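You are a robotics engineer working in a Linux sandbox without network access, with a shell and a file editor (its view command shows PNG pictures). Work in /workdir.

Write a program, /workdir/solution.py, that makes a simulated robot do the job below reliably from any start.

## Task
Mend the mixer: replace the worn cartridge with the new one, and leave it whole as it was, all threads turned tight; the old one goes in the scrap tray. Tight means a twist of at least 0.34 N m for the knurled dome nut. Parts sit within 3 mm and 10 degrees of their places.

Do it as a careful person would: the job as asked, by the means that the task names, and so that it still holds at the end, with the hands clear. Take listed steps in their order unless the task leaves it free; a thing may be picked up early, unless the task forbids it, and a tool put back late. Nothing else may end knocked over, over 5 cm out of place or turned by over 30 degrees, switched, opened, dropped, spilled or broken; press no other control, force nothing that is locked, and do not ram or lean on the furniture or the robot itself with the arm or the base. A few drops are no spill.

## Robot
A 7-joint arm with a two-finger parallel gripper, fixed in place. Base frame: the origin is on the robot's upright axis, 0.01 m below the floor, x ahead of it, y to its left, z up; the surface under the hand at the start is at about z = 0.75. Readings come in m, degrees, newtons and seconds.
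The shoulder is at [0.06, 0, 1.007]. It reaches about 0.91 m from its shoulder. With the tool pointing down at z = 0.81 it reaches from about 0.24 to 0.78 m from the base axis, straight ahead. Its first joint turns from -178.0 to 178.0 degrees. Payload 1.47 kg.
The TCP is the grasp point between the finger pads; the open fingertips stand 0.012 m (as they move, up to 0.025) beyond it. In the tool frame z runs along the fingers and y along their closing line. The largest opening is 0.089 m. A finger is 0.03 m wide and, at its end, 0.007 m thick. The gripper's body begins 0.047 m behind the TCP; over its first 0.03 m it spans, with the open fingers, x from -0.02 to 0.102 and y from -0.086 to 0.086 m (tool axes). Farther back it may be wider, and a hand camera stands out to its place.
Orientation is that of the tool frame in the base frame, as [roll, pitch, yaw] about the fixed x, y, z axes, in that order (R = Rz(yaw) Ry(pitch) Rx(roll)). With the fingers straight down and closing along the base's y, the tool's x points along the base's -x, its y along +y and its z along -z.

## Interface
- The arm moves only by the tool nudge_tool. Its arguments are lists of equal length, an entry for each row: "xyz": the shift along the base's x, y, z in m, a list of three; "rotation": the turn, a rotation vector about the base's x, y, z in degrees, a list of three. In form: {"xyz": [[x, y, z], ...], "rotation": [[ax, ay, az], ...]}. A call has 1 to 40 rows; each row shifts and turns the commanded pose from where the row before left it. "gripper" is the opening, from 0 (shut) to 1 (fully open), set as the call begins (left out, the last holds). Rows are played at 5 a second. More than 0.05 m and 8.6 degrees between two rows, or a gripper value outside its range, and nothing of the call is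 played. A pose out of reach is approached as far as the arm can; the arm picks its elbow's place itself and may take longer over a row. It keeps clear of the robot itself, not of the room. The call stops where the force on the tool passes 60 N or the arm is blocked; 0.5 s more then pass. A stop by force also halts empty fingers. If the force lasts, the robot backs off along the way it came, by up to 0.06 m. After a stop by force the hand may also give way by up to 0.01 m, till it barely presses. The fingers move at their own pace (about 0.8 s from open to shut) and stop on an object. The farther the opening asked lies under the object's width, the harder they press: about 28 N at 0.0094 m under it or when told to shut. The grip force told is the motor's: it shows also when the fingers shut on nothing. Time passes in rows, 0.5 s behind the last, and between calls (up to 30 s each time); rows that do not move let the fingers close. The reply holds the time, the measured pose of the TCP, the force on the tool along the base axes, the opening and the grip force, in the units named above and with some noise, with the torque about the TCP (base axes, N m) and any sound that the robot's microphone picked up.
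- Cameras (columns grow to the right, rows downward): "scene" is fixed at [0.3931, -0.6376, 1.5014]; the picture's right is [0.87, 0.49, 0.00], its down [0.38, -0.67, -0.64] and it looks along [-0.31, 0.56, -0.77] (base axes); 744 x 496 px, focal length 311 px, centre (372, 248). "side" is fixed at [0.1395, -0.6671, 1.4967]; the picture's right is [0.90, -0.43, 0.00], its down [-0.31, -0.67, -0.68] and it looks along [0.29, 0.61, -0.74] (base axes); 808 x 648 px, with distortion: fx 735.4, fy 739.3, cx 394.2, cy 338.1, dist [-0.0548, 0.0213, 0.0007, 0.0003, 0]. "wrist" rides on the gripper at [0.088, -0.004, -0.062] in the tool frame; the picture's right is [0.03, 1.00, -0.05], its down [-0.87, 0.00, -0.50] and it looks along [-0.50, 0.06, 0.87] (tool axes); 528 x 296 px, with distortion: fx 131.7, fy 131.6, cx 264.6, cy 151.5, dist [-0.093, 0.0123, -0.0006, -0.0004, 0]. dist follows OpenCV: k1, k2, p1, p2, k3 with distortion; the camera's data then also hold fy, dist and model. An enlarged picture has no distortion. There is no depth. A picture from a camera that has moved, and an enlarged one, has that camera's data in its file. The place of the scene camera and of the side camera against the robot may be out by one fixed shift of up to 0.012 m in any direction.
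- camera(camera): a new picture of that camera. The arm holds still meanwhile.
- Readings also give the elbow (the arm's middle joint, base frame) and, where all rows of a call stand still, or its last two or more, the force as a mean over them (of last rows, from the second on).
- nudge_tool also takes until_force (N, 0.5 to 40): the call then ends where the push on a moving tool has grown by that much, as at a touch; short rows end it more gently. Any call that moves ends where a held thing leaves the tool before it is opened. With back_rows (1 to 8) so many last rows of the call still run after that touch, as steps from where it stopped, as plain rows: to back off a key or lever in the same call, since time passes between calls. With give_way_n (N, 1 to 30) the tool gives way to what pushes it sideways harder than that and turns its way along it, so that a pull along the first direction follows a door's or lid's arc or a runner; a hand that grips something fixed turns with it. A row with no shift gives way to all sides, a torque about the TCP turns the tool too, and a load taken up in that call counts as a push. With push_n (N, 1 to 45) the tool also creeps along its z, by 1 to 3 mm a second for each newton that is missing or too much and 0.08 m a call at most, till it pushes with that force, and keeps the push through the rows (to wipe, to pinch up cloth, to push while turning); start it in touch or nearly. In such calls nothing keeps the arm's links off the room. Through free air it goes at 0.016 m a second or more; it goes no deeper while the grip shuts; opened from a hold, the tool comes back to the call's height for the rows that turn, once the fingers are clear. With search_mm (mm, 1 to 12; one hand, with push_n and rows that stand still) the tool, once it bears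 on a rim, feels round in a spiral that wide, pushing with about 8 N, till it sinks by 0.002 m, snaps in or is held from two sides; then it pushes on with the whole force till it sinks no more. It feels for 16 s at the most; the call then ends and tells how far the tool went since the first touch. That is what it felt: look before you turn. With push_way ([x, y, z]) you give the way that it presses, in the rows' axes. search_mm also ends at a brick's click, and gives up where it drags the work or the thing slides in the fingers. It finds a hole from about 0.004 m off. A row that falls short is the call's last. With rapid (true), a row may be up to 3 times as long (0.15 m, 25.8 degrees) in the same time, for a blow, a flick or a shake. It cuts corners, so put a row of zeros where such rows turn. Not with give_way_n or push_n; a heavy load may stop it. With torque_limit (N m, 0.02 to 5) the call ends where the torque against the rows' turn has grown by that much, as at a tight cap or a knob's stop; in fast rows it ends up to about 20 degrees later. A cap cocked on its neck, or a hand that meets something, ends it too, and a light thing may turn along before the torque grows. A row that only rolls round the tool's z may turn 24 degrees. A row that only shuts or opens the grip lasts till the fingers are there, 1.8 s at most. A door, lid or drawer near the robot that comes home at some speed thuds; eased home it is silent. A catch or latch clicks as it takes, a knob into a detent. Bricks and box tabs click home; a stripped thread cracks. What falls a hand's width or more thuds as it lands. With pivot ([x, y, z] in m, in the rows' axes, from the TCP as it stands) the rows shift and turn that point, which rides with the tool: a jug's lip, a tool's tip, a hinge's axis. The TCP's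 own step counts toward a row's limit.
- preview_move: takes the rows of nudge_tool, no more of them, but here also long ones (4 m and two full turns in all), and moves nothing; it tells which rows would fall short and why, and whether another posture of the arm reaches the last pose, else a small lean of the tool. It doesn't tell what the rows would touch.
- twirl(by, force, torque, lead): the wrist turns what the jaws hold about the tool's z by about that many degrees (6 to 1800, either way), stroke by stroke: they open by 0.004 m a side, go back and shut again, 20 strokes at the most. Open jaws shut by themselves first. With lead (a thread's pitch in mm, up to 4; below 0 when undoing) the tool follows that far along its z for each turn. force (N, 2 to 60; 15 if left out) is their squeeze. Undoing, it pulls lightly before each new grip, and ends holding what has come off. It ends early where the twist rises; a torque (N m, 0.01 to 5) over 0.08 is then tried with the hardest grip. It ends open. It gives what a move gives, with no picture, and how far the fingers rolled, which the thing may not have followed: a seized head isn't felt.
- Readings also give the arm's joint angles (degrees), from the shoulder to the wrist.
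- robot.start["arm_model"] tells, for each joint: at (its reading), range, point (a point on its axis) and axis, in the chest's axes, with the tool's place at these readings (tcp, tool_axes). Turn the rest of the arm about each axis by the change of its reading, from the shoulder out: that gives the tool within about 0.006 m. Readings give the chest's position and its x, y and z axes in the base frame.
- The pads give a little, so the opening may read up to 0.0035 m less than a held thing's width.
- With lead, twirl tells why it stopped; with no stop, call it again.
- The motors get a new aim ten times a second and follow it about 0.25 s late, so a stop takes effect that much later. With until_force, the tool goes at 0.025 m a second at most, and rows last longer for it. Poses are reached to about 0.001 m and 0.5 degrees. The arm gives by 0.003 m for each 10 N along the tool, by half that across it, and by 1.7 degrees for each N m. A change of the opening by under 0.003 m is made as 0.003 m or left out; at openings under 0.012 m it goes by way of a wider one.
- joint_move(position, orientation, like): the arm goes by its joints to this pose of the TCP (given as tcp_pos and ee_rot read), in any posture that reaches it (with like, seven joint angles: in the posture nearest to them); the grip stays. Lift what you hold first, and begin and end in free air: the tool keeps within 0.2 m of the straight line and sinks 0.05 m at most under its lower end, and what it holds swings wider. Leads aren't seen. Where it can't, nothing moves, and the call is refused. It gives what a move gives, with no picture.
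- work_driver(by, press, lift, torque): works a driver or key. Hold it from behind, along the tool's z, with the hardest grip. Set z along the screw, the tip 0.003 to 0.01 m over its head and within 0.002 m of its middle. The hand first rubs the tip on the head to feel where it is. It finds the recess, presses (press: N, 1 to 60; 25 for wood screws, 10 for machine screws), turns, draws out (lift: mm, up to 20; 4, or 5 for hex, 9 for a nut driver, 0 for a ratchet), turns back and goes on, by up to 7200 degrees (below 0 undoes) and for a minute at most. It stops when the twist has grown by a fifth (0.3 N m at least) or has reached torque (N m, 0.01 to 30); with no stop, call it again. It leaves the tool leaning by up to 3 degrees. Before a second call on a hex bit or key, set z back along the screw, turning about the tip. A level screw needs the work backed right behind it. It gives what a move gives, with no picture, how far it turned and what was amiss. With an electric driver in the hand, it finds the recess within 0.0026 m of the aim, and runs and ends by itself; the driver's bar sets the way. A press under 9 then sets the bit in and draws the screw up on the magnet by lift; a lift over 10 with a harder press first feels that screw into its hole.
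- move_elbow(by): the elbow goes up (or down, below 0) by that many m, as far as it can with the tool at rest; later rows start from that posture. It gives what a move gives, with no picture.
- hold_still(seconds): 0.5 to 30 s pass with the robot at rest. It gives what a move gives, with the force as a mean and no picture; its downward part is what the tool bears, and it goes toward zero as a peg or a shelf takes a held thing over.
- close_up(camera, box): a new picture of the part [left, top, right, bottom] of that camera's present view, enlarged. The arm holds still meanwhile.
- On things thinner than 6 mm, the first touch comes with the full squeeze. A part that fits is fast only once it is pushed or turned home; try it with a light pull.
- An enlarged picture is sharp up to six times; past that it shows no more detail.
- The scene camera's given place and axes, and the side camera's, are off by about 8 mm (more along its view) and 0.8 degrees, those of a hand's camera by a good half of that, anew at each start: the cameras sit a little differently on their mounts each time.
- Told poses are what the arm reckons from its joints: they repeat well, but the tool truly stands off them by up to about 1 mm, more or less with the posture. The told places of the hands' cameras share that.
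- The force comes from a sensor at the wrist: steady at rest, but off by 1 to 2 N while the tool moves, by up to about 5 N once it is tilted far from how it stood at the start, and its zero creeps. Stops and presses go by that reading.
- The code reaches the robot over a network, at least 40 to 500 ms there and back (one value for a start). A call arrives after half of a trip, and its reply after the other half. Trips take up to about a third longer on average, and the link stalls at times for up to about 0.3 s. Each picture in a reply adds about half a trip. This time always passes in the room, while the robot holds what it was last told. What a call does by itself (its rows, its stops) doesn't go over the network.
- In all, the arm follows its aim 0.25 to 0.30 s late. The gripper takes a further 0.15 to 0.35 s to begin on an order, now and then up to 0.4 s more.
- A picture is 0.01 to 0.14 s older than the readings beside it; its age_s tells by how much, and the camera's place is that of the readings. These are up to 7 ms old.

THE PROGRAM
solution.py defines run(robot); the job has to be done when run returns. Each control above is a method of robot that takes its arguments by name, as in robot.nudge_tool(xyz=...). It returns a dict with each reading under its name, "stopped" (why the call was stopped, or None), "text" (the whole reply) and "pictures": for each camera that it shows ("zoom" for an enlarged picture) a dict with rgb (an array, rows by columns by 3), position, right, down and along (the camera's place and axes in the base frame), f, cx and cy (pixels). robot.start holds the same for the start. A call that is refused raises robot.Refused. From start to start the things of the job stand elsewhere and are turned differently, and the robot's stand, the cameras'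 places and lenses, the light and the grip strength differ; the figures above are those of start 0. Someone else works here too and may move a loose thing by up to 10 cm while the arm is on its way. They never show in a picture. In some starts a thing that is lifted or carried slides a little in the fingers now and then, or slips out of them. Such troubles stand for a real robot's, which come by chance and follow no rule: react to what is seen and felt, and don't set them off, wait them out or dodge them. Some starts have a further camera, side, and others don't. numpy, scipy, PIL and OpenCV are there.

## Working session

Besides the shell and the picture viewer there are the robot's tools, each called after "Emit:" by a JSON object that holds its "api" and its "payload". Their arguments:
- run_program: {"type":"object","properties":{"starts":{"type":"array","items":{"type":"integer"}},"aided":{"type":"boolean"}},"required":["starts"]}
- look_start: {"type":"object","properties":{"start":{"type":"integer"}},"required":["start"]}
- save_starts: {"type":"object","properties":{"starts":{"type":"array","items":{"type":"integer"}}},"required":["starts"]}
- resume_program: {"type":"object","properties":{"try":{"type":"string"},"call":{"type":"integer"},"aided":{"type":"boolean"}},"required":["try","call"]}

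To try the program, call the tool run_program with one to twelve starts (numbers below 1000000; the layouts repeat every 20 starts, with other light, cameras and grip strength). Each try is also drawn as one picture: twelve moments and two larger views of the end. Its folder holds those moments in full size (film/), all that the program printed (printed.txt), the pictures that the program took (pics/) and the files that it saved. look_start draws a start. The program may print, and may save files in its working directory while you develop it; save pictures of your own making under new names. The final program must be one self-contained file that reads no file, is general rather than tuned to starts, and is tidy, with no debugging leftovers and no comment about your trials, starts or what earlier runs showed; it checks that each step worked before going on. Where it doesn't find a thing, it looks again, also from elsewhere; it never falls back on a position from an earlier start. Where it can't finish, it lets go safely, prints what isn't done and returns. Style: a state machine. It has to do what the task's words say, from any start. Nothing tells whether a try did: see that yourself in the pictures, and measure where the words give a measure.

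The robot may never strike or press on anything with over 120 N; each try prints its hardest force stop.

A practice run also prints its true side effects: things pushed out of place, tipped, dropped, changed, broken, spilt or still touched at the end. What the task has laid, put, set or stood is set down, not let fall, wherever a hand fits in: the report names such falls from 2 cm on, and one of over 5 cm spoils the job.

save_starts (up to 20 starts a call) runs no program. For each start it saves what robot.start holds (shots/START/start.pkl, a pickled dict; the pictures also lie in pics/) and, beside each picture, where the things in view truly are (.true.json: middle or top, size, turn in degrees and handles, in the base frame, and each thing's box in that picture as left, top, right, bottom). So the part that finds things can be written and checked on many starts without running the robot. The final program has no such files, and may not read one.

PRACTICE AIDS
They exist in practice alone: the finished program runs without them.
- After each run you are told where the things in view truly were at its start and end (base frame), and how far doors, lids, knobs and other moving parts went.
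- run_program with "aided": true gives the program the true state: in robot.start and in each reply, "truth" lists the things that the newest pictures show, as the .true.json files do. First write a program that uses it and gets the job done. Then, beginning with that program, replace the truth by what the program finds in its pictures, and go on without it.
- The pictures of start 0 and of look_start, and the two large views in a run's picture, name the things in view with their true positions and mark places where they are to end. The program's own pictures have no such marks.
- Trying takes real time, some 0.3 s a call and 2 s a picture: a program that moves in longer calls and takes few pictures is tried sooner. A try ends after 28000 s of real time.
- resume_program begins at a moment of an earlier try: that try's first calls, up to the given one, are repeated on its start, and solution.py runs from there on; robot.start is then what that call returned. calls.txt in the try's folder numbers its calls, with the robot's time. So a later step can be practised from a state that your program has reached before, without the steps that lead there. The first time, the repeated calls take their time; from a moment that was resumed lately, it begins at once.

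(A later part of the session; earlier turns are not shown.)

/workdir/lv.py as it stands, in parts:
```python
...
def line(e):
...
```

```bash
cd /workdir && ls -la . dev runs && cat dev/arm.py
```

```text
.:
total 72
drwxr-xr-x  8 agent agent  4096 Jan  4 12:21 .
drwxr-xr-x 22 root  root   4096 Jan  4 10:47 ..
drwxr-xr-x  2 agent agent  4096 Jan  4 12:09 dev
-rw-r--r--  1 agent agent   724 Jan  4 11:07 dump.py
-rw-r--r--  1 agent agent  1472 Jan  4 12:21 lv.py
-rw-r--r--  1 agent agent   734 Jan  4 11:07 mont.py
drwxr-xr-x  2 agent agent  4096 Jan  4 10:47 pics
-rwxr-xr-x  1 agent agent   404 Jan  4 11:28 pr.sh
drwxr-xr-x 15 agent agent  4096 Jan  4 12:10 runs
drwxr-xr-x 22 agent agent  4096 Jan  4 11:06 shots
-rw-r--r--  1 agent agent 18436 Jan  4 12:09 solution.py
drwxr-xr-x  3 agent agent  4096 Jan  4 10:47 start0
drwxr-xr-x  2 agent agent  4096 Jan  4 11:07 v

dev:
total 60
drwxr-xr-x 2 agent agent  4096 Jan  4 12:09 .
drwxr-xr-x 8 agent agent  4096 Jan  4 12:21 ..
-rw-r--r-- 1 agent agent 12166 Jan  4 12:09 aided.py
-rw-r--r-- 1 agent agent  5204 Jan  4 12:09 arm.py
-rw-r--r-- 1 agent agent   928 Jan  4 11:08 e1.py
-rw-r--r-- 1 agent agent   823 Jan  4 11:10 e2.py
-rw-r--r-- 1 agent agent  1047 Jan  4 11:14 e3.py
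-rw-r--r-- 1 agent agent  1407 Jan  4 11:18 e4.py
-rw-r--r-- 1 agent agent  1269 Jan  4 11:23 e5.py
-rw-r--r-- 1 agent agent   512 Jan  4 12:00 e6.py
-rw-r--r-- 1 agent agent  1066 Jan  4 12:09 proxy.py
-rw-r--r-- 1 agent agent  3932 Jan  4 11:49 xlib.py

runs:
total 60
drwxr-xr-x 15 agent agent 4096 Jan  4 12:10 .
drwxr-xr-x  8 agent agent 4096 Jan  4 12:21 ..
drwxr-xr-x  4 agent agent 4096 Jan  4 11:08 002_start0
drwxr-xr-x  4 agent agent 4096 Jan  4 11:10 003_start0
drwxr-xr-x  4 agent agent 4096 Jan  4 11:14 004_start0
drwxr-xr-x  4 agent agent 4096 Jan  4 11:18 005_start0
drwxr-xr-x  4 agent agent 4096 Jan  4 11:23 006_start0
drwxr-xr-x  4 agent agent 4096 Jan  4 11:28 007_start0
drwxr-xr-x  4 agent agent 4096 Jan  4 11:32 008_start0
drwxr-xr-x  4 agent agent 4096 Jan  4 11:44 009_start0
drwxr-xr-x  4 agent agent 4096 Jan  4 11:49 010_start0
drwxr-xr-x  4 agent agent 4096 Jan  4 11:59 011_start0
drwxr-xr-x  4 agent agent 4096 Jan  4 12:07 012_start0
drwxr-xr-x  4 agent agent 4096 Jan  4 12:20 013_start12
drwxr-xr-x  4 agent agent 4096 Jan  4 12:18 013_start2
import math

import cv2
import numpy as np
from scipy import ndimage, optimize
from scipy.spatial.transform import Rotation

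UP = np.array([0.0, 0.0, 1.0])
SHOULDER = np.array([0.06, 0.0])
FULL_GAP = 0.0888


def wrap(angle):
    return (angle + 180.0) % 360.0 - 180.0


def turn(axes, *angles):
    return Rotation.from_euler(axes, angles if len(axes) > 1 else angles[0], degrees=True).as_matrix()


def bearing(vector):
    return math.degrees(math.atan2(vector[1], vector[0]))


def azimuth(point):
    return bearing(np.asarray(point[:2]) - SHOULDER)


def reach(point):
    return float(np.linalg.norm(np.asarray(point[:2]) - SHOULDER))


def polar(angle, radius, z):
    return np.append(SHOULDER, z) + radius * turn("z", angle)[:, 0]


def at_height(point, z):
    return np.array([point[0], point[1], z])


def fingers_down(heading, pitch=0.0, roll=0.0):
    """Tool axes with the fingers down and the camera's side towards the heading."""
    return turn("z", heading) @ np.diag([1.0, -1.0, -1.0]) @ turn("yx", pitch, roll)


def tip_length(gap):
    """How far the fingertips stand beyond the TCP at this opening."""
    return float(np.interp(gap, [0.0, 0.02, 0.034, 0.05, 0.07, FULL_GAP],
                           [0.0244, 0.0246, 0.0240, 0.0223, 0.0181, 0.0117]))


class Arm:
    """Absolute moves, grips and presses on top of nudge_tool."""

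    def __init__(self, robot):
        self.robot = robot
        self.sounds = []
        self.zero = np.zeros(3)
        self._read(robot.start)
        self._sync()

    def _read(self, reply):
        self.p = np.array(reply["tcp_pos"], float)
        self.R = turn("xyz", *reply["ee_rot"])
        self.gap = reply["finger_gap"]
        self.joints = np.array(reply["joint angles"], float)
        self.force = np.array(reply.get("mean force", reply["contact_force"]), float) - self.zero
        self.torque = np.array(reply["wrist_torque"], float)
        self.stopped = reply["stopped"]
        if reply.get("heard"):
            self.sounds.append(str(reply["heard"]))

    def _sync(self):
        self.aim_p, self.aim_R = self.p.copy(), self.R.copy()

    @property
    def heading(self):
        return bearing(self.aim_R[:, 0])

    def _play(self, poses, **options):
        for first in range(0, len(poses), 40):
            xyz, rotation = [], []
            for p, R in poses[first:first + 40]:
                xyz.append((p - self.aim_p).tolist())
                rotation.append(Rotation.from_matrix(R @ self.aim_R.T).as_rotvec(degrees=True).tolist())
                self.aim_p, self.aim_R = p, R
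            self._read(self.robot.nudge_tool(xyz=xyz, rotation=rotation, **options))
            if self.stopped:
                self._sync()
                return False
        return True

    def move(self, p, R=None, step=0.04, settle=0, gap=None, **options):
        """Goes round the shoulder to a pose, never turning the wrist through its end."""
        p = np.asarray(p, float)
        R = self.aim_R if R is None else R
        ends = []
        for point, axes in ((self.aim_p, self.aim_R), (p, R)):
            heading = bearing([axes[0, 0] - axes[1, 1], axes[1, 0] + axes[0, 1]])
            lean = Rotation.from_matrix(fingers_down(heading).T @ axes).as_rotvec(degrees=True)
            ends.append(np.r_[azimuth(point), reach(point), point[2], wrap(heading - azimuth(point)), lean])
        span = ends[1] - ends[0]
        length = math.hypot(math.radians(span[0]) * max(ends[0][1], ends[1][1]), span[1], span[2])
        rows = max(1, math.ceil(length / step), math.ceil((abs(span[0] + span[3]) + np.linalg.norm(span[4:])) / 8.2))
        poses = []
        for share in np.linspace(0, 1, rows + 1)[1:]:
            e = ends[0] + share * span
            poses.append((polar(*e[:3]), fingers_down(e[0] + e[3]) @ Rotation.from_rotvec(e[4:], degrees=True).as_matrix()))
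        if gap is not None:
            options["gripper"] = min(1.0, gap / FULL_GAP)
        return self._play(poses + [poses[-1]] * settle, **options)

    def shift(self, by, **options):
        return self.move(self.aim_p + by, **options)

    def roll(self, angle, rise=0.0, rate=22.0, **options):
        """Turns about the tool's own axis, anticlockwise as seen from the wrist."""
        shares = np.linspace(0, 1, math.ceil(abs(angle) / rate) + 1)[1:]
        return self._play([(self.aim_p - k * rise * self.aim_R[:, 2], self.aim_R @ turn("z", -k * angle))
                           for k in shares], **options)

    def swing(self, p, R):
        """Goes by the joints to a pose, into the posture with the elbow up."""
        like = [azimuth(p), 0, 0, 100, 0, 80, wrap(azimuth(p) - bearing(R[:, 0]))]
        self._read(self.robot.joint_move(position=[float(v) for v in p], like=like,
                                         orientation=Rotation.from_matrix(R).as_euler("xyz", degrees=True).tolist()))
        self._sync()

    def rest(self, rows=3):
        return self._play([(self.aim_p, self.aim_R)] * rows)

    def grip(self, gap):
        return self._play([(self.aim_p, self.aim_R)] * 2, gripper=min(1.0, gap / FULL_GAP))

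    def tare(self):
        self.zero = self.zero + self.force
        self.force = np.zeros(3)
```

```bash
cd /workdir && cat dev/aided.py dev/proxy.py lv.py mont.py
```

```text
def press(a, P, R, n=7):
    u = turn('z', azimuth(a.p))[:, 0]; k = 0.00055 * (reach(a.p) / 0.37) ** 1.0
    for i in range(n):
        e = P * UP - a.force
        if abs(e[2]) < 2.5 and np.hypot(e[0], e[1]) < 2.5: break
        e[2] = np.clip(e[2], -15, 10 if i == 0 else 15)
        d = -(0.00017 * at_height(e, 0) + 0.0002 * e[2] * u + UP * (k * e[2] + 0.00015 * (e @ u)))
        a.shift(d, step=0.003, settle=3)

def run(robot):
    a = Arm(robot); T = robot.T
    robot.extra = lambda: dict(aim_p=a.aim_p, aim_R=a.aim_R, p=a.p, R=a.R, gap=a.gap)
    w = robot.start['pictures']['wrist']
    cR = a.R.T @ np.array([w['right'], w['down'], w['along']]).T; cp = a.R.T @ (w['position'] - a.p)
    def zoom(P, rad, tag):
        robot.tag = tag
        q = cR.T @ (a.R.T @ (P - a.p) - cp); h = rad / np.linalg.norm(q) * np.linalg.norm(q) ** 2 / q[2] ** 2
        x = q[:2] / q[2] + h * np.array([[-1, 0], [1, 0], [0, -1], [0, 1]]); r2 = (x * x).sum(1)[:, None]
        px = x * (1 + w['dist'][0] * r2 + w['dist'][1] * r2 * r2) * w['f'] + [w['cx'], w['cy']]
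        lo = np.maximum(px.min(0), 0); hi = np.minimum(px.max(0), [528, 296])
        robot.close_up(camera='wrist', box=[int(lo[0]), int(lo[1]), int(hi[0]), int(hi[1])])
    b = T['mixer body']; s = b['size'][0] / 0.165; z0 = b['foot_top_z'][0]
    def axis():
        b = T['mixer body']; h = b['yaw'] + 90
        return at_height(np.array(b['centre']) + 0.0315 * s * turn('z', h)[:, 0], z0), h
    def lever():
        b = T['mixer lever']; h = b['yaw'] + 90
        return at_height(np.array(b['centre']) + 0.0315 * s * turn('z', h)[:, 0], b['foot_top_z'][0]), h
    def foot(n): return at_height(T[n]['centre'], T[n]['foot_top_z'][0])
    def down(p, R, gap=None):
        a.move(p + 0.015 * UP, R, step=0.025, gap=gap); a.move(p, R, step=0.005, settle=2)
    def held(tag):
        if a.gap < 0.004:
            print('LOST', tag, robot.n)
            for i in range(3):
                a.move(at_height(a.p, z0 + 0.25), fingers_down(azimuth(a.p) + 60 * (i - 1)), settle=2, gap=1); zoom(at_height(a.p, z0), 0.12, 'lost')
            robot.camera(camera='scene'); raise StopIteration
    def carry(p, R, tag):
        a.move(at_height(a.p, hi), step=0.03); held(tag); a.move(at_height(p, hi), R); held(tag)
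    c, h = axis(); az = azimuth(c); hi = z0 + 0.205 * s
    a.swing(polar(az - 40, 0.45, 1.06), fingers_down(az - 40, 30))
    for d in (-40, 0, 40):
        a.move(polar(az + d + 10, 0.45, 1.06), fingers_down(az + d + 10, 30), settle=1)
        robot.tag = 'survey'; robot.camera(camera='wrist')
        if d == 0:
            robot.tag = 'tile'
            for v0, v1 in ((-0.85, 0.1), (-0.1, 0.85)):
                robot.close_up(camera='wrist', box=[200, int(max(0, w['cy'] + v0 * w['f'])), 328, int(min(296, w['cy'] + v1 * w['f']))])
    cap = c + 0.145 * s * UP
    for dh, pitch, roll, dist, off in ((0, 0, 0, .14, (0, 0, 0)), (100, 0, 0, .05, (0, 0, 0)), (100, 0, 20, .06, (0, 0, 0)), (0, 25, 0, .06, (0, 0, 0)), (-100, 0, -20, .06, (0, 0, 0)), (-100, 0, 0, .05, (0, 0, 0)),
                                       (0, 0, 0, .05, (0, .07, 0)), (0, 0, 0, .05, (0, -.07, 0)), (0, 0, 0, .045, (0, 0, 0))):
        R = fingers_down((h if dh == 0 else az) + dh, pitch, roll)
        a.move(cap - dist * R[:, 2] + R @ off, R, settle=2); zoom(cap, 0.03, 'calib')
        if dist > .1: zoom(cap - 0.1 * UP, 0.12, 'mixer_wide')
    zoom(cap - 0.06 * UP, 0.09, 'mixer')
    obst = [(np.array(t.get('centre', t.get('top'))[:2]), {'mixer body': .11, 'new cartridge': .11, 'fct scrap': .09, 'green t-shirt': .12}.get(n)) for n, t in T.items()]
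    obst = [o for o in obst if o[1]]; ends = [np.array(T['new cartridge']['centre'][:2]), np.array(T['fct scrap']['top'][:2])]
    def spot():
        best = None
        for x in np.arange(.1, .75, .01):
            for y in np.arange(-.5, .65, .01):
                q = np.array([x, y]); m = min(np.linalg.norm(q - o) - r for o, r in obst)
                L = T['mixer leaflet']; u = turn('z', L['yaw'] + 90)[:2, 0]; dl = (np.array(L['centre'][:2]) - q) @ u
                m = min(m, dl - .16, (q - c[:2]) @ u + .12)
                if not .38 < reach(q) < .66: continue
                sc = min(m, .07) - .05 * np.linalg.norm(q - c[:2])
                if best is None or sc > best[0]: best = (sc, q)
        obst.append((best[1], .04)); return at_height(best[1], z0)
    try:
        # lever off
        robot.tag = 'lever_off'
        l, h = lever(); l = at_height(foot('knurled dome nut'), l[2]); R = fingers_down(h); gl = 0.002 + tip_length(0.0405 * s)
        down(l + gl * UP, R, 0.065); a.tare(); a.grip(0); zoom(a.p, 0.04, 'lever_hand0')
        a.shift(0.024 * UP, step=0.003, until_force=16); held('lever')
        ls = spot(); Rl = fingers_down(T['mixer leaflet']['yaw'] + 90)
        carry(ls, Rl, 'lever'); a.move(ls + (gl + 0.012) * UP, settle=2); held('lever'); zoom(a.p, 0.04, 'lever_hand1')
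        a.shift(-0.025 * UP, step=0.002, until_force=3); a.grip(0.07); a.move(at_height(a.p, hi))
        # nut off
        c, h = axis(); a.move(at_height(c, hi), fingers_down(h)); a.move(c + 0.17 * s * UP, settle=2); zoom(c + 0.1 * s * UP, 0.05, 'nut_on')
        c = at_height(foot('knurled dome nut'), z0); nz = foot('knurled dome nut')[2]; D = 0.0504 * s; gn = 0.002 + tip_length(D)
        robot.tag = 'loosen'
        R = fingers_down(az - 20); down(at_height(c, nz + 0.0205 * s + 0.0012 + tip_length(0.94 * D)), R, D + 0.012); a.tare(); p0 = a.aim_p
        a.grip(0); press(a, 35, R)
        for i in range(12): a.roll(2.5, rate=1.3)
        a.roll(15, rate=5); a.move(p0, step=0.005); a.grip(D + 0.012); zoom(c + 0.1 * s * UP, 0.05, 'loosened')
        robot.tag = 'unscrew'; z = nz + gn; c = at_height(foot('knurled dome nut'), z0)
        for i in range(8):
            a.roll(-135 - wrap(a.heading - az)); a.move(at_height(c, z), step=0.01, settle=2); a.tare(); a.grip(0)
            a.roll(270, rise=0.0011, rate=15, torque_limit=0.3); z += 0.0011
            a.shift(0.003 * UP, settle=3)
            if a.force[2] > -2.5: break
            a.shift(-0.003 * UP); a.grip(D + 0.012)
        print('strokes', i + 1)
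        a.shift(0.012 * UP, until_force=5); a.move(at_height(c, hi), step=0.015, settle=2); held('nut'); a.roll(-135); zoom(a.p - 0.005 * UP, 0.04, 'nut_hand0')
        ns = spot(); carry(ns, Rl, 'nut'); a.move(ns + (gn + 0.012) * UP, settle=2); held('nut'); zoom(a.p - 0.005 * UP, 0.04, 'nut_hand1')
        a.shift(-0.025 * UP, step=0.002, until_force=3); a.grip(0.075); a.move(at_height(a.p, hi))
        # worn out
        c, h = axis(); a.move(at_height(c, hi), fingers_down(h)); a.move(c + 0.17 * s * UP, settle=2); zoom(c + 0.1 * s * UP, 0.05, 'worn_in')
        robot.tag = 'worn'; f = foot('worn cartridge'); gc = 0.048 * s + 0.0245; h = T['worn cartridge']['yaw'] + 90
        down(f + gc * UP, fingers_down(h), 0.035); a.tare(); a.grip(0); zoom(a.p - 0.035 * UP, 0.04, 'worn_hand0')
        a.shift(0.03 * UP, step=0.004, until_force=14); held('worn')
        t = np.array(T['fct scrap']['top']); carry(t, fingers_down(azimuth(t)), 'worn'); zoom(t, 0.12, 'scrap'); t = np.array(T['fct scrap']['top'])
        a.move(t + (gc + 0.03) * UP, settle=2); held('worn'); zoom(a.p - 0.035 * UP, 0.04, 'worn_hand1')
        a.shift(-0.04 * UP, step=0.003, until_force=3); a.grip(0.06); a.move(at_height(a.p, hi), settle=1); zoom(t, 0.08, 'worn_tray')
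        c, h = axis(); a.move(at_height(c, hi), fingers_down(h), gap=1); a.move(c + 0.14 * s * UP, settle=2); zoom(c + 0.085 * s * UP, 0.05, 'empty'); a.move(at_height(c, hi))
        # new in
        f = foot('new cartridge'); a.move(at_height(f, hi), fingers_down(azimuth(f)), settle=2); zoom(f + 0.03 * UP, 0.09, 'new_wide')
        a.move(at_height(f, hi) - 0.088 * a.R[:, 0] - 0.06 * UP, settle=2); zoom(f + 0.04 * UP, 0.04, 'new_top')
        hn = T['new cartridge']['yaw'] + 90; f = foot('new cartridge')
        k = 0 if abs(wrap(hn - azimuth(f))) < 140 else min((90, -90), key=lambda k: abs(wrap(h + k - az)))
        a.move(f + (gc + 0.04) * UP, fingers_down(hn + k), settle=2); zoom(f + 0.035 * UP, 0.045, 'new'); f = foot('new cartridge'); hn = T['new cartridge']['yaw'] + 90
        a.move(f + (gc + 0.04) * UP, fingers_down(hn + k))
        down(f + gc * UP, None, 0.035); a.grip(0); zoom(a.p - 0.04 * UP, 0.04, 'new_hand0')
        carry(c, fingers_down(h + k), 'new'); a.move(c + (0.105 * s + gc) * UP, settle=2); zoom(a.p - 0.05 * UP, 0.05, 'new_hand1'); held('new')
        robot.tag = 'insert'; c, h = axis(); d = at_height(c - foot('new cartridge'), 0); print('k', k, 'new off', d.round(4), T['new cartridge']['tilt'])
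        a.shift(d * (np.linalg.norm(d) > 0.0015), settle=2); a.tare(); a.shift(-0.04 * s * UP, step=0.003, until_force=5); a.rest(); press(a, 16, R, 4)
        a.grip(0.04); a.move(c + (0.143 * s + 0.0245) * UP, fingers_down(h)); a.grip(0); a.tare(); a.shift(-0.02 * UP, step=0.002, until_force=3); a.rest(); press(a, 25, R, 4)
        a.move(c + 0.17 * s * UP, gap=0.075, settle=3); zoom(c + 0.1 * s * UP, 0.05, 'new_in'); a.move(at_height(c, hi))
        # nut on
        f = foot('knurled dome nut'); a.move(at_height(f, hi), Rl, settle=2); zoom(f, 0.13, 'nut_wide'); f = foot('knurled dome nut')
        a.move(f + 0.08 * UP, settle=2); zoom(f + 0.015 * UP, 0.045, 'nut'); f = foot('knurled dome nut')
        a.move(f + 0.08 * UP); down(f + gn * UP, None); a.grip(0); zoom(a.p - 0.005 * UP, 0.04, 'nut_hand2')
        c, h = axis(); carry(c, fingers_down(az), 'nut'); zoom(a.p - 0.03 * UP, 0.06, 'nut_hand3'); c = at_height(foot('new cartridge'), z0); a.roll(135)
        robot.tag = 'screw'; a.move(c + (0.14 * s + gn) * UP, settle=2); a.tare(); held('nut'); a.shift(-0.06 * s * UP, step=0.004, until_force=3); z = a.p[2]
        for i in range(7):
            a.move(at_height(c, z - 0.002), settle=2)
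            done = not a.roll(-270, rise=-0.0011, rate=7, torque_limit=0.2); z = a.p[2]
            a.grip(D + 0.012)
            if done: break
            a.roll(135 - wrap(a.heading - az)); a.move(at_height(c, z)); a.grip(0)
        robot.tag = 'tighten'; a.roll(15 - wrap(a.heading - az)); zoom(c + 0.1 * s * UP, 0.05, 'tighten'); c = at_height(foot('knurled dome nut'), z0)
        a.move(at_height(c, z0 + (0.083 + 0.0205) * s + 0.0012 + tip_length(0.94 * D)), settle=2); a.tare(); p0 = a.aim_p; t0 = a.torque[2]
        a.grip(0); press(a, 38, R)
        for i in range(12):
            a.roll(-3, rate=1.5); tm = a.torque[2] - t0; ts = []
            for j in range(6 if tm > 0.25 else 1): a.rest(1); ts.append(a.torque[2] - t0)
            print('  tq', round(tm, 2), np.round(np.mean(ts), 2), np.round(np.std(ts), 2), a.force.round(0), a.gap)
            if (np.mean(ts) > 0.45 and len(ts) > 1) or a.force[2] < 25: break
        a.move(p0, step=0.005); a.grip(0.075); a.move(c + 0.17 * s * UP, fingers_down(h), settle=2); zoom(c + 0.1 * s * UP, 0.05, 'nut_on2'); a.move(at_height(c, hi))
        # lever on
        f, hl = lever(); a.move(at_height(f, hi), fingers_down(hl), settle=2); zoom(f, 0.13, 'lever_wide'); f, hl = lever()
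        a.move(f + 0.08 * UP, fingers_down(hl), settle=2); zoom(f + 0.025 * UP, 0.05, 'lever'); f, hl = lever()
        a.move(f + 0.08 * UP, fingers_down(hl)); down(f + gl * UP, None); a.grip(0); zoom(a.p, 0.04, 'lever_hand2')
        c, h = axis(); c = at_height(foot('new cartridge'), z0); carry(c, fingers_down(h), 'lever'); a.move(c + (0.142 * s + gl) * UP, settle=2); zoom(a.p, 0.04, 'lever_hand3'); held('lever')
        robot.tag = 'lever_on'; print('lever', T['mixer lever']['tilt']); a.tare(); a.shift(-0.03 * UP, step=0.002, until_force=4)
        if a.p[2] - gl - z0 > 0.127 * s: print('search'); a.move(a.aim_p, settle=8, push_n=10, search_mm=4); a._sync()
        a.rest(); press(a, 10, R, 3)
        a.grip(0.065); a.move(c + (0.16 * s + 0.0245) * UP); a.grip(0); a.tare(); a.shift(-0.025 * UP, step=0.002, until_force=3); a.rest(); press(a, 35, R, 5)
        a.move(c + 0.19 * s * UP, gap=1, settle=3); zoom(c + 0.14 * s * UP, 0.04, 'end'); a.move(at_height(c, 1.05))
    except StopIteration: pass
    print(a.sounds, 'wall', round(robot.log[-1]['wall']))


import pickle as _pk, time as _time
class _Proxy:
    def __init__(s,r):
        s._r=r; s.start=r.start; s.Refused=r.Refused; s.n=0; s.log=[]; s.tag=''; s.T={}; s.extra=None; s.t0=_time.time()
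        s._keep('start',{},r.start)
    def _keep(s,name,k,r):
        for t in r.get('truth') or []: s.T[t['name']]=t
        e={a:b for a,b in r.items() if a!='pictures'}; e.update(n=s.n,call=name,args=k,tag=s.tag,wall=_time.time()-s.t0,pictures={})
        if s.extra: e['extra']=s.extra()
        for c,p in r['pictures'].items():
            q=dict(p); q['rgb']=cv2.imencode('.png',np.ascontiguousarray(p['rgb']))[1]; e['pictures'][c]=q
        s.log.append(e)
    def __getattr__(s,name):
        f=getattr(s._r,name)
        def g(**k):
            s.n+=1
            try: r=f(**k)
            except s.Refused as e:
                print(s.n,name,'REFUSED',e); raise
            s._keep(name,k,r); return r
        return g
    def save(s): _pk.dump(s.log,open('log.pkl','wb'))
_run=run
def run(robot):
    p=_Proxy(robot)
    try: _run(p)
    finally: p.save()
import pickle,sys,numpy as np
SH={'mixer body':'B','new cartridge':'N','worn cartridge':'W','knurled dome nut':'U','mixer lever':'L','fct scrap':'S'}
def line(e):
    a={k:(round(v,2) if isinstance(v,float) else v) for k,v in e['args'].items() if k not in('xyz','rotation','position','orientation','like')}
    s=f"{e['n']} {e['tag'][:9]} "+','.join(f'{k[:4]}={v}' for k,v in a.items())
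    if 'xyz' in e['args']:
        d=np.sum(e['args']['xyz'],0)*1000; r=np.sum(e['args']['rotation'],0)
        s+=' d(%.0f,%.0f,%.0f;%.0f)'%(*d,r[2])
    if 'tcp_pos' in e:
        s+=' p(%.1f,%.1f,%.1f) y%.0f g%.1f F(%.0f,%.0f,%.1f) T%.2f'%(*np.array(e['tcp_pos'])*1000,e['ee_rot'][2],e['finger_gap']*1000,*e.get('mean force',e['contact_force']),e['wrist_torque'][2])
    if e['stopped']: s+=' STOP:'+e['stopped'][:42]
    if e.get('heard'): s+=' HEARD:'+str(e['heard'])
    return s
def tr(t):
    c=np.array(t.get('centre',t.get('top')))*1000
    return f"{SH[t['name']]}(%.0f,%.0f,%.0f;%.0f,t%s)"%(*c,t['yaw'],t.get('tilt',0))
if __name__=='__main__':
    L=pickle.load(open(f'runs/{sys.argv[1]}/log.pkl','rb')); lo,hi=int(sys.argv[2]),int(sys.argv[3]); only=len(sys.argv)>4
    last={}
    for e in L:
        ch=[]
        for t in e.get('truth') or []:
            if t['name'] in SH and last.get(t['name'])!=tr(t): last[t['name']]=tr(t); ch.append(tr(t))
        if lo<=e['n']<=hi and (not only or e['stopped'] or e.get('heard') or e['pictures']): print(line(e),' '.join(ch))
import sys,cv2,numpy as np
def mont(files,out,cols=3,w=640,label=True):
    ims=[]
    for f in files:
        im=cv2.imread(f) if isinstance(f,str) else f
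        h=int(im.shape[0]*w/im.shape[1])
        im=cv2.resize(im,(w,h),interpolation=cv2.INTER_AREA if w<im.shape[1] else cv2.INTER_CUBIC)
        if label and isinstance(f,str): cv2.putText(im,f[-34:],(3,14),0,0.45,(0,255,255),1)
        ims.append(im)
    H=max(i.shape[0] for i in ims)
    rows=(len(ims)+cols-1)//cols
    M=np.zeros((rows*H,cols*w,3),np.uint8)
    for k,i in enumerate(ims):
        M[k//cols*H:k//cols*H+i.shape[0],k%cols*w:k%cols*w+w]=i
    cv2.imwrite(out,M)
if __name__=='__main__':
    mont(sys.argv[4:],sys.argv[1],int(sys.argv[2]),int(sys.argv[3]))
```

```bash
cd /workdir && python3 lv.py 013_start12 0 400 only | cut -c1-230
```

```text
0   p(389.1,250.8,1047.8) y-180 g88.8 F(0,0,0.1) T0.00 B(479,465,781;-51,t0) N(325,428,773;68,t0) U(504,485,835;-51,t0) L(479,465,871;-51,t0) S(674,97,740;-36,t0)
3 survey came=wrist 
5 survey came=wrist 
6 tile came=wrist,box=[200, 14, 328, 160] 
7 tile came=wrist,box=[200, 130, 328, 276] 
9 survey came=wrist 
11 calib came=wrist,box=[243, 97, 285, 139] 
12 mixer_wid came=wrist,box=[200, 36, 326, 161] 
14 calib came=wrist,box=[233, 125, 297, 189] 
16 calib came=wrist,box=[232, 124, 295, 187] 
18 calib came=wrist,box=[217, 109, 280, 173] 
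20 calib came=wrist,box=[198, 131, 265, 198] 
22 calib came=wrist,box=[194, 127, 261, 194] 
24 calib came=wrist,box=[181, 66, 254, 140] 
26 calib came=wrist,box=[300, 154, 365, 220] 
28 calib came=wrist,box=[249, 116, 315, 182] 
29 mixer came=wrist,box=[201, 73, 339, 211] 
32 lever_off grip=0.0 d(0,0,0;0) p(477.5,461.4,872.1) y79 g23.3 F(-0,1,3.6) T-0.28 STOP:stopped in row 2: the held thing left the  B(475,473,781;-28,t0) U(490,502,835;-27,t0) L(480,471,870;-17,t0)
33 lever_han came=wrist,box=[204, 138, 332, 265] U(490,502,835;-26,t0)
34 lever_han unti=16 d(-0,0,24;0) p(477.5,461.3,896.3) y79 g23.3 F(-1,1,1.4) T-0.08 HEARD:pop U(490,501,835;-26,t0) L(480,472,894;-16,t0)
38 lever_han came=wrist,box=[204, 138, 332, 265] 
39 lever_han unti=3 d(0,0,-25;0) p(600.0,330.8,774.8) y47 g22.9 F(0,-0,1.0) T-0.01 STOP:stopped in row 3: the force on the tool ch 
44 nut_on came=wrist,box=[216, 95, 312, 191] W(489,501,836;-22,t0)
69 loosened came=wrist,box=[204, 110, 329, 235] 
106 nut_hand0 came=wrist,box=[207, 135, 328, 256] 
110 nut_hand1 came=wrist,box=[207, 135, 328, 256] U(300,608,763;152,t0)
111 nut_hand1 unti=3 d(0,0,-25;0) p(299.6,609.3,761.6) y47 g50.3 F(0,1,0.1) T0.00 STOP:stopped in row 8: the force on the tool ch U(300,608,751;151,t0)
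116 worn_in came=wrist,box=[217, 97, 312, 192] 
120 worn_hand came=wrist,box=[219, 120, 313, 214] 
124 scrap came=wrist,box=[194, 35, 334, 173] 
126 worn_hand came=wrist,box=[219, 120, 314, 214] 
127 worn_hand unti=3 d(-0,-0,-40;0) p(674.4,97.2,812.8) y9 g8.9 F(-0,-0,0.6) T-0.01 STOP:stopped in row 13: the force on the tool c W(675,97,773;-81,t0)
130 worn_tray came=wrist,box=[217, 57, 311, 150] 
133 empty came=wrist,box=[214, 101, 318, 205] 
136 new_wide came=wrist,box=[206, 53, 321, 167] 
138 new_top came=wrist,box=[213, 0, 316, 97] 
140 new came=wrist,box=[224, 99, 307, 182] 
145 new_hand0 came=wrist,box=[220, 117, 312, 209] 
149 new_hand1 came=wrist,box=[212, 103, 319, 210] 
151 insert unti=5 d(0,0,-40;0) p(490.1,497.4,883.4) y66 g8.9 F(0,0,-0.9) T0.00 STOP:stopped in row 13: the force on the tool c N(490,497,843;-24,t0)
158 insert unti=3 d(0,0,-20;0) p(490.4,497.2,895.6) y66 g0.0 F(0,0,0.5) T0.00 STOP:stopped in row 8: the force on the tool ch 
165 new_in came=wrist,box=[217, 96, 313, 192] 
168 nut_wide came=wrist,box=[188, 29, 338, 178] 
170 nut came=wrist,box=[220, 102, 310, 192] 
175 nut_hand2 came=wrist,box=[207, 136, 328, 256] 
178 nut_hand3 came=wrist,box=[193, 98, 339, 244] U(490,495,933;151,t0)
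181 screw unti=3 d(0,0,-61;0) p(490.5,495.9,851.7) y-177 g50.3 F(-0,-0,-0.1) T-0.01 STOP:stopped in row 15: the force on the tool c U(490,495,843;-73,t0)
225 tighten came=wrist,box=[210, 106, 324, 219] 
280 nut_on2 came=wrist,box=[219, 93, 311, 185] 
283 lever_wid came=wrist,box=[190, 30, 336, 175] 
285 lever came=wrist,box=[215, 97, 315, 198] 
290 lever_han came=wrist,box=[204, 138, 332, 265] 
291 lever_han  d(-1,-1,181;-0) p(628.2,356.4,894.6) y51 g20.0 F(0,-0,-0.8) T0.00 STOP:stopped in row 5: the held thing left the  L(624,335,752;29,t90)
294 lost came=wrist,box=[201, 36, 325, 158] 
296 lost came=wrist,box=[201, 36, 325, 158] 
298 lost came=wrist,box=[201, 36, 324, 158] 
299 lost came=scene 
```

View /workdir/start0/pics/000_side.png

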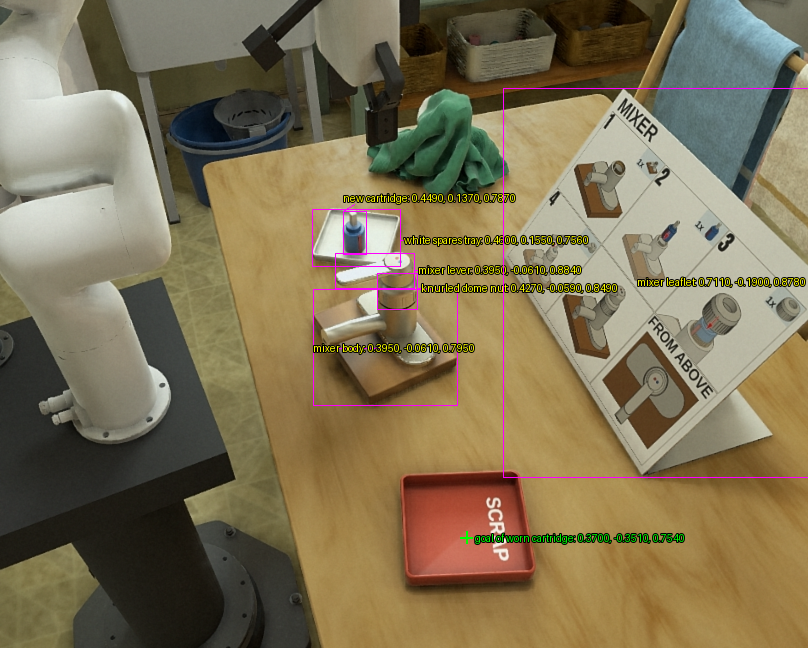

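```bash
cd /workdir && python3 - <<'E'
import pickle,numpy as np
from lv import line
L=pickle.load(open('runs/013_start12/log.pkl','rb'))
for e in L:
    if (1<=e['n']<=34) and e['call']!='close_up' and e['call']!='camera':
        print(line(e)[:150], np.round(e['joint angles']), e['extra']['aim_p'].round(4) if 'extra' in e else '')
print(L[30]['text']); print(L[31]['text'])
E
```

```text
1   p(506.2,58.3,1059.9) y8 g88.8 F(-1,1,1.8) T-0.07 [-28. -31.  30. 138.  27.  42. -20.] [0.3891 0.2508 1.0478]
2   d(-17,77,0;10) p(488.2,136.6,1060.0) y18 g88.8 F(-1,1,2.0) T-0.07 [-20. -33.  33. 138.  29.  42. -21.] [0.4891 0.1357 1.06  ]
4 survey  d(-188,244,0;40) p(300.8,380.8,1059.9) y58 g88.8 F(-1,1,2.7) T-0.09 [  6. -38.  43. 136.  41.  48. -30.] [0.3015 0.3797 1.06  ]
8 tile  d(-301,66,0;40) p(0.5,446.8,1060.3) y98 g88.8 F(-0,1,2.1) T-0.01 [ 46. -38.  43. 136.  40.  48. -30.] [9.000e-04 4.461e-01 1.060e+00]
10 survey  d(503,39,-38;-59) p(503.7,485.7,1021.6) y39 g88.8 F(0,-0,0.2) T0.00 [ 33.  47.  35.  44. -25.  94.  18.] [0.5038 0.4851 1.0218]
13 mixer_wid  d(0,0,-90;109) p(503.3,486.4,932.5) y148 g88.8 F(-0,-0,0.2) T0.00 [ 20.  51.  52.  63. -38.  82. -83.] [0.5038 0.4851 0.9318]
15 calib  d(11,17,6;0) p(507.1,492.7,934.8) y148 g88.8 F(0,-1,-0.1) T-0.02 [ 36.  63.  46.  30. -40. 101. -90.] [0.5148 0.5024 0.9381]
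17 calib  d(-31,-33,-2;-113) p(476.7,459.6,932.8) y39 g88.8 F(-1,1,1.6) T-0.07 [ 22.  21.  34. 106. -46.  43.  47.] [0.4841 0.4691 0.9361]
19 calib  d(36,28,2;-96) p(494.3,474.0,932.6) y-7 g88.8 F(0,-1,-0.6) T0.01 [ 53.  67.  20.  21. -40. 110.  64.] [0.52   0.4976 0.9381]
21 calib  d(-16,-13,-6;0) p(477.2,461.2,926.7) y-12 g88.8 F(-1,0,0.4) T0.03 [ 32.  34.  34.  85. -48.  73.  93.] [0.5038 0.4851 0.9318]
23 calib  d(44,-54,0;91) p(521.7,407.0,926.5) y79 g88.8 F(-1,1,2.4) T-0.08 [-20.  33.  64. 112. -35.  31. -16.] [0.5478 0.4307 0.9318]
25 calib  d(-88,109,0;0) p(433.4,515.6,927.2) y79 g88.8 F(-1,2,2.3) T-0.09 [  3.  31.  56. 108. -40.  31.   2.] [0.4597 0.5395 0.9318]
27 calib  d(44,-54,-5;-0) p(477.3,461.3,922.6) y79 g88.8 F(-0,1,2.4) T-0.09 [ -9.  32.  61. 112. -38.  30.  -7.] [0.5038 0.4851 0.9268]
30 lever_off grip=0.73 d(0,-0,-34;-0) p(477.8,461.9,888.3) y79 g64.8 F(-0,1,2.3) T-0.06 [ -5.  34.  55. 112. -42.  26.  -4.] [0.504  0.485  0.8933]
31 lever_off  d(0,0,-15;0) p(478.2,460.8,873.3) y79 g73.6 F(-1,1,7.5) T-0.10 [ -4.  35.  53. 113. -43.  24.  -3.] [0.504  0.485  0.8783]
32 lever_off grip=0.0 d(0,0,0;0) p(477.5,461.4,872.1) y79 g23.3 F(-0,1,3.6) T-0.28 STOP:stopped in row 2: the held thing left the  [ -4.  35.  53. 113. -44.  24.  -3.] [0.504  0.485  0.8783]
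34 lever_han unti=16 d(-0,0,24;0) p(477.5,461.3,896.3) y79 g23.3 F(-1,1,1.4) T-0.08 HEARD:pop [ -6.  33.  56. 112. -40.  27.  -5.] [0.4775 0.4614 0.8961]
t: 39.6
tcp_pos: [0.4778, 0.4619, 0.8883]
ee_rot: [172.2, -26.1, 79.4]
contact_force: [-0.5, 1.0, 2.3]
wrist_torque: [-0.27, 0.01, -0.06]
finger_gap: 0.0648
grip_force: 0.1
joint angles: [-5.4, 34.0, 55.4, 112.5, -42.0, 25.5, -4.0]
elbow: [0.2519, 0.025, 1.233]
joints allow a turn about the tool's z of: [240.0, -180.0]
chest position: [-0.0, -0.0001, 1.0069]
chest axes: [[1.0, 0.0, 0.0], [0.0, 1.0, 0.0], [0.0, 0.0, 1.0]]
t: 42.0
tcp_pos: [0.4782, 0.4608, 0.8733]
ee_rot: [172.6, -26.0, 79.2]
contact_force: [-1.0, 1.3, 2.3]
mean force: [-0.74, 0.56, 7.46]
wrist_torque: [-0.31, -0.06, -0.1]
finger_gap: 0.0736
grip_force: 0.0
joint angles: [-3.9, 35.2, 53.2, 112.7, -43.4, 24.0, -3.1]
elbow: [0.2571, 0.029, 1.228]
joints allow a turn about the tool's z of: [240.0, -190.0]
chest position: [-0.0, -0.0001, 1.0069]
chest axes: [[1.0, 0.0, 0.0], [0.0, 1.0, 0.0], [0.0, 0.0, 1.0]]
```

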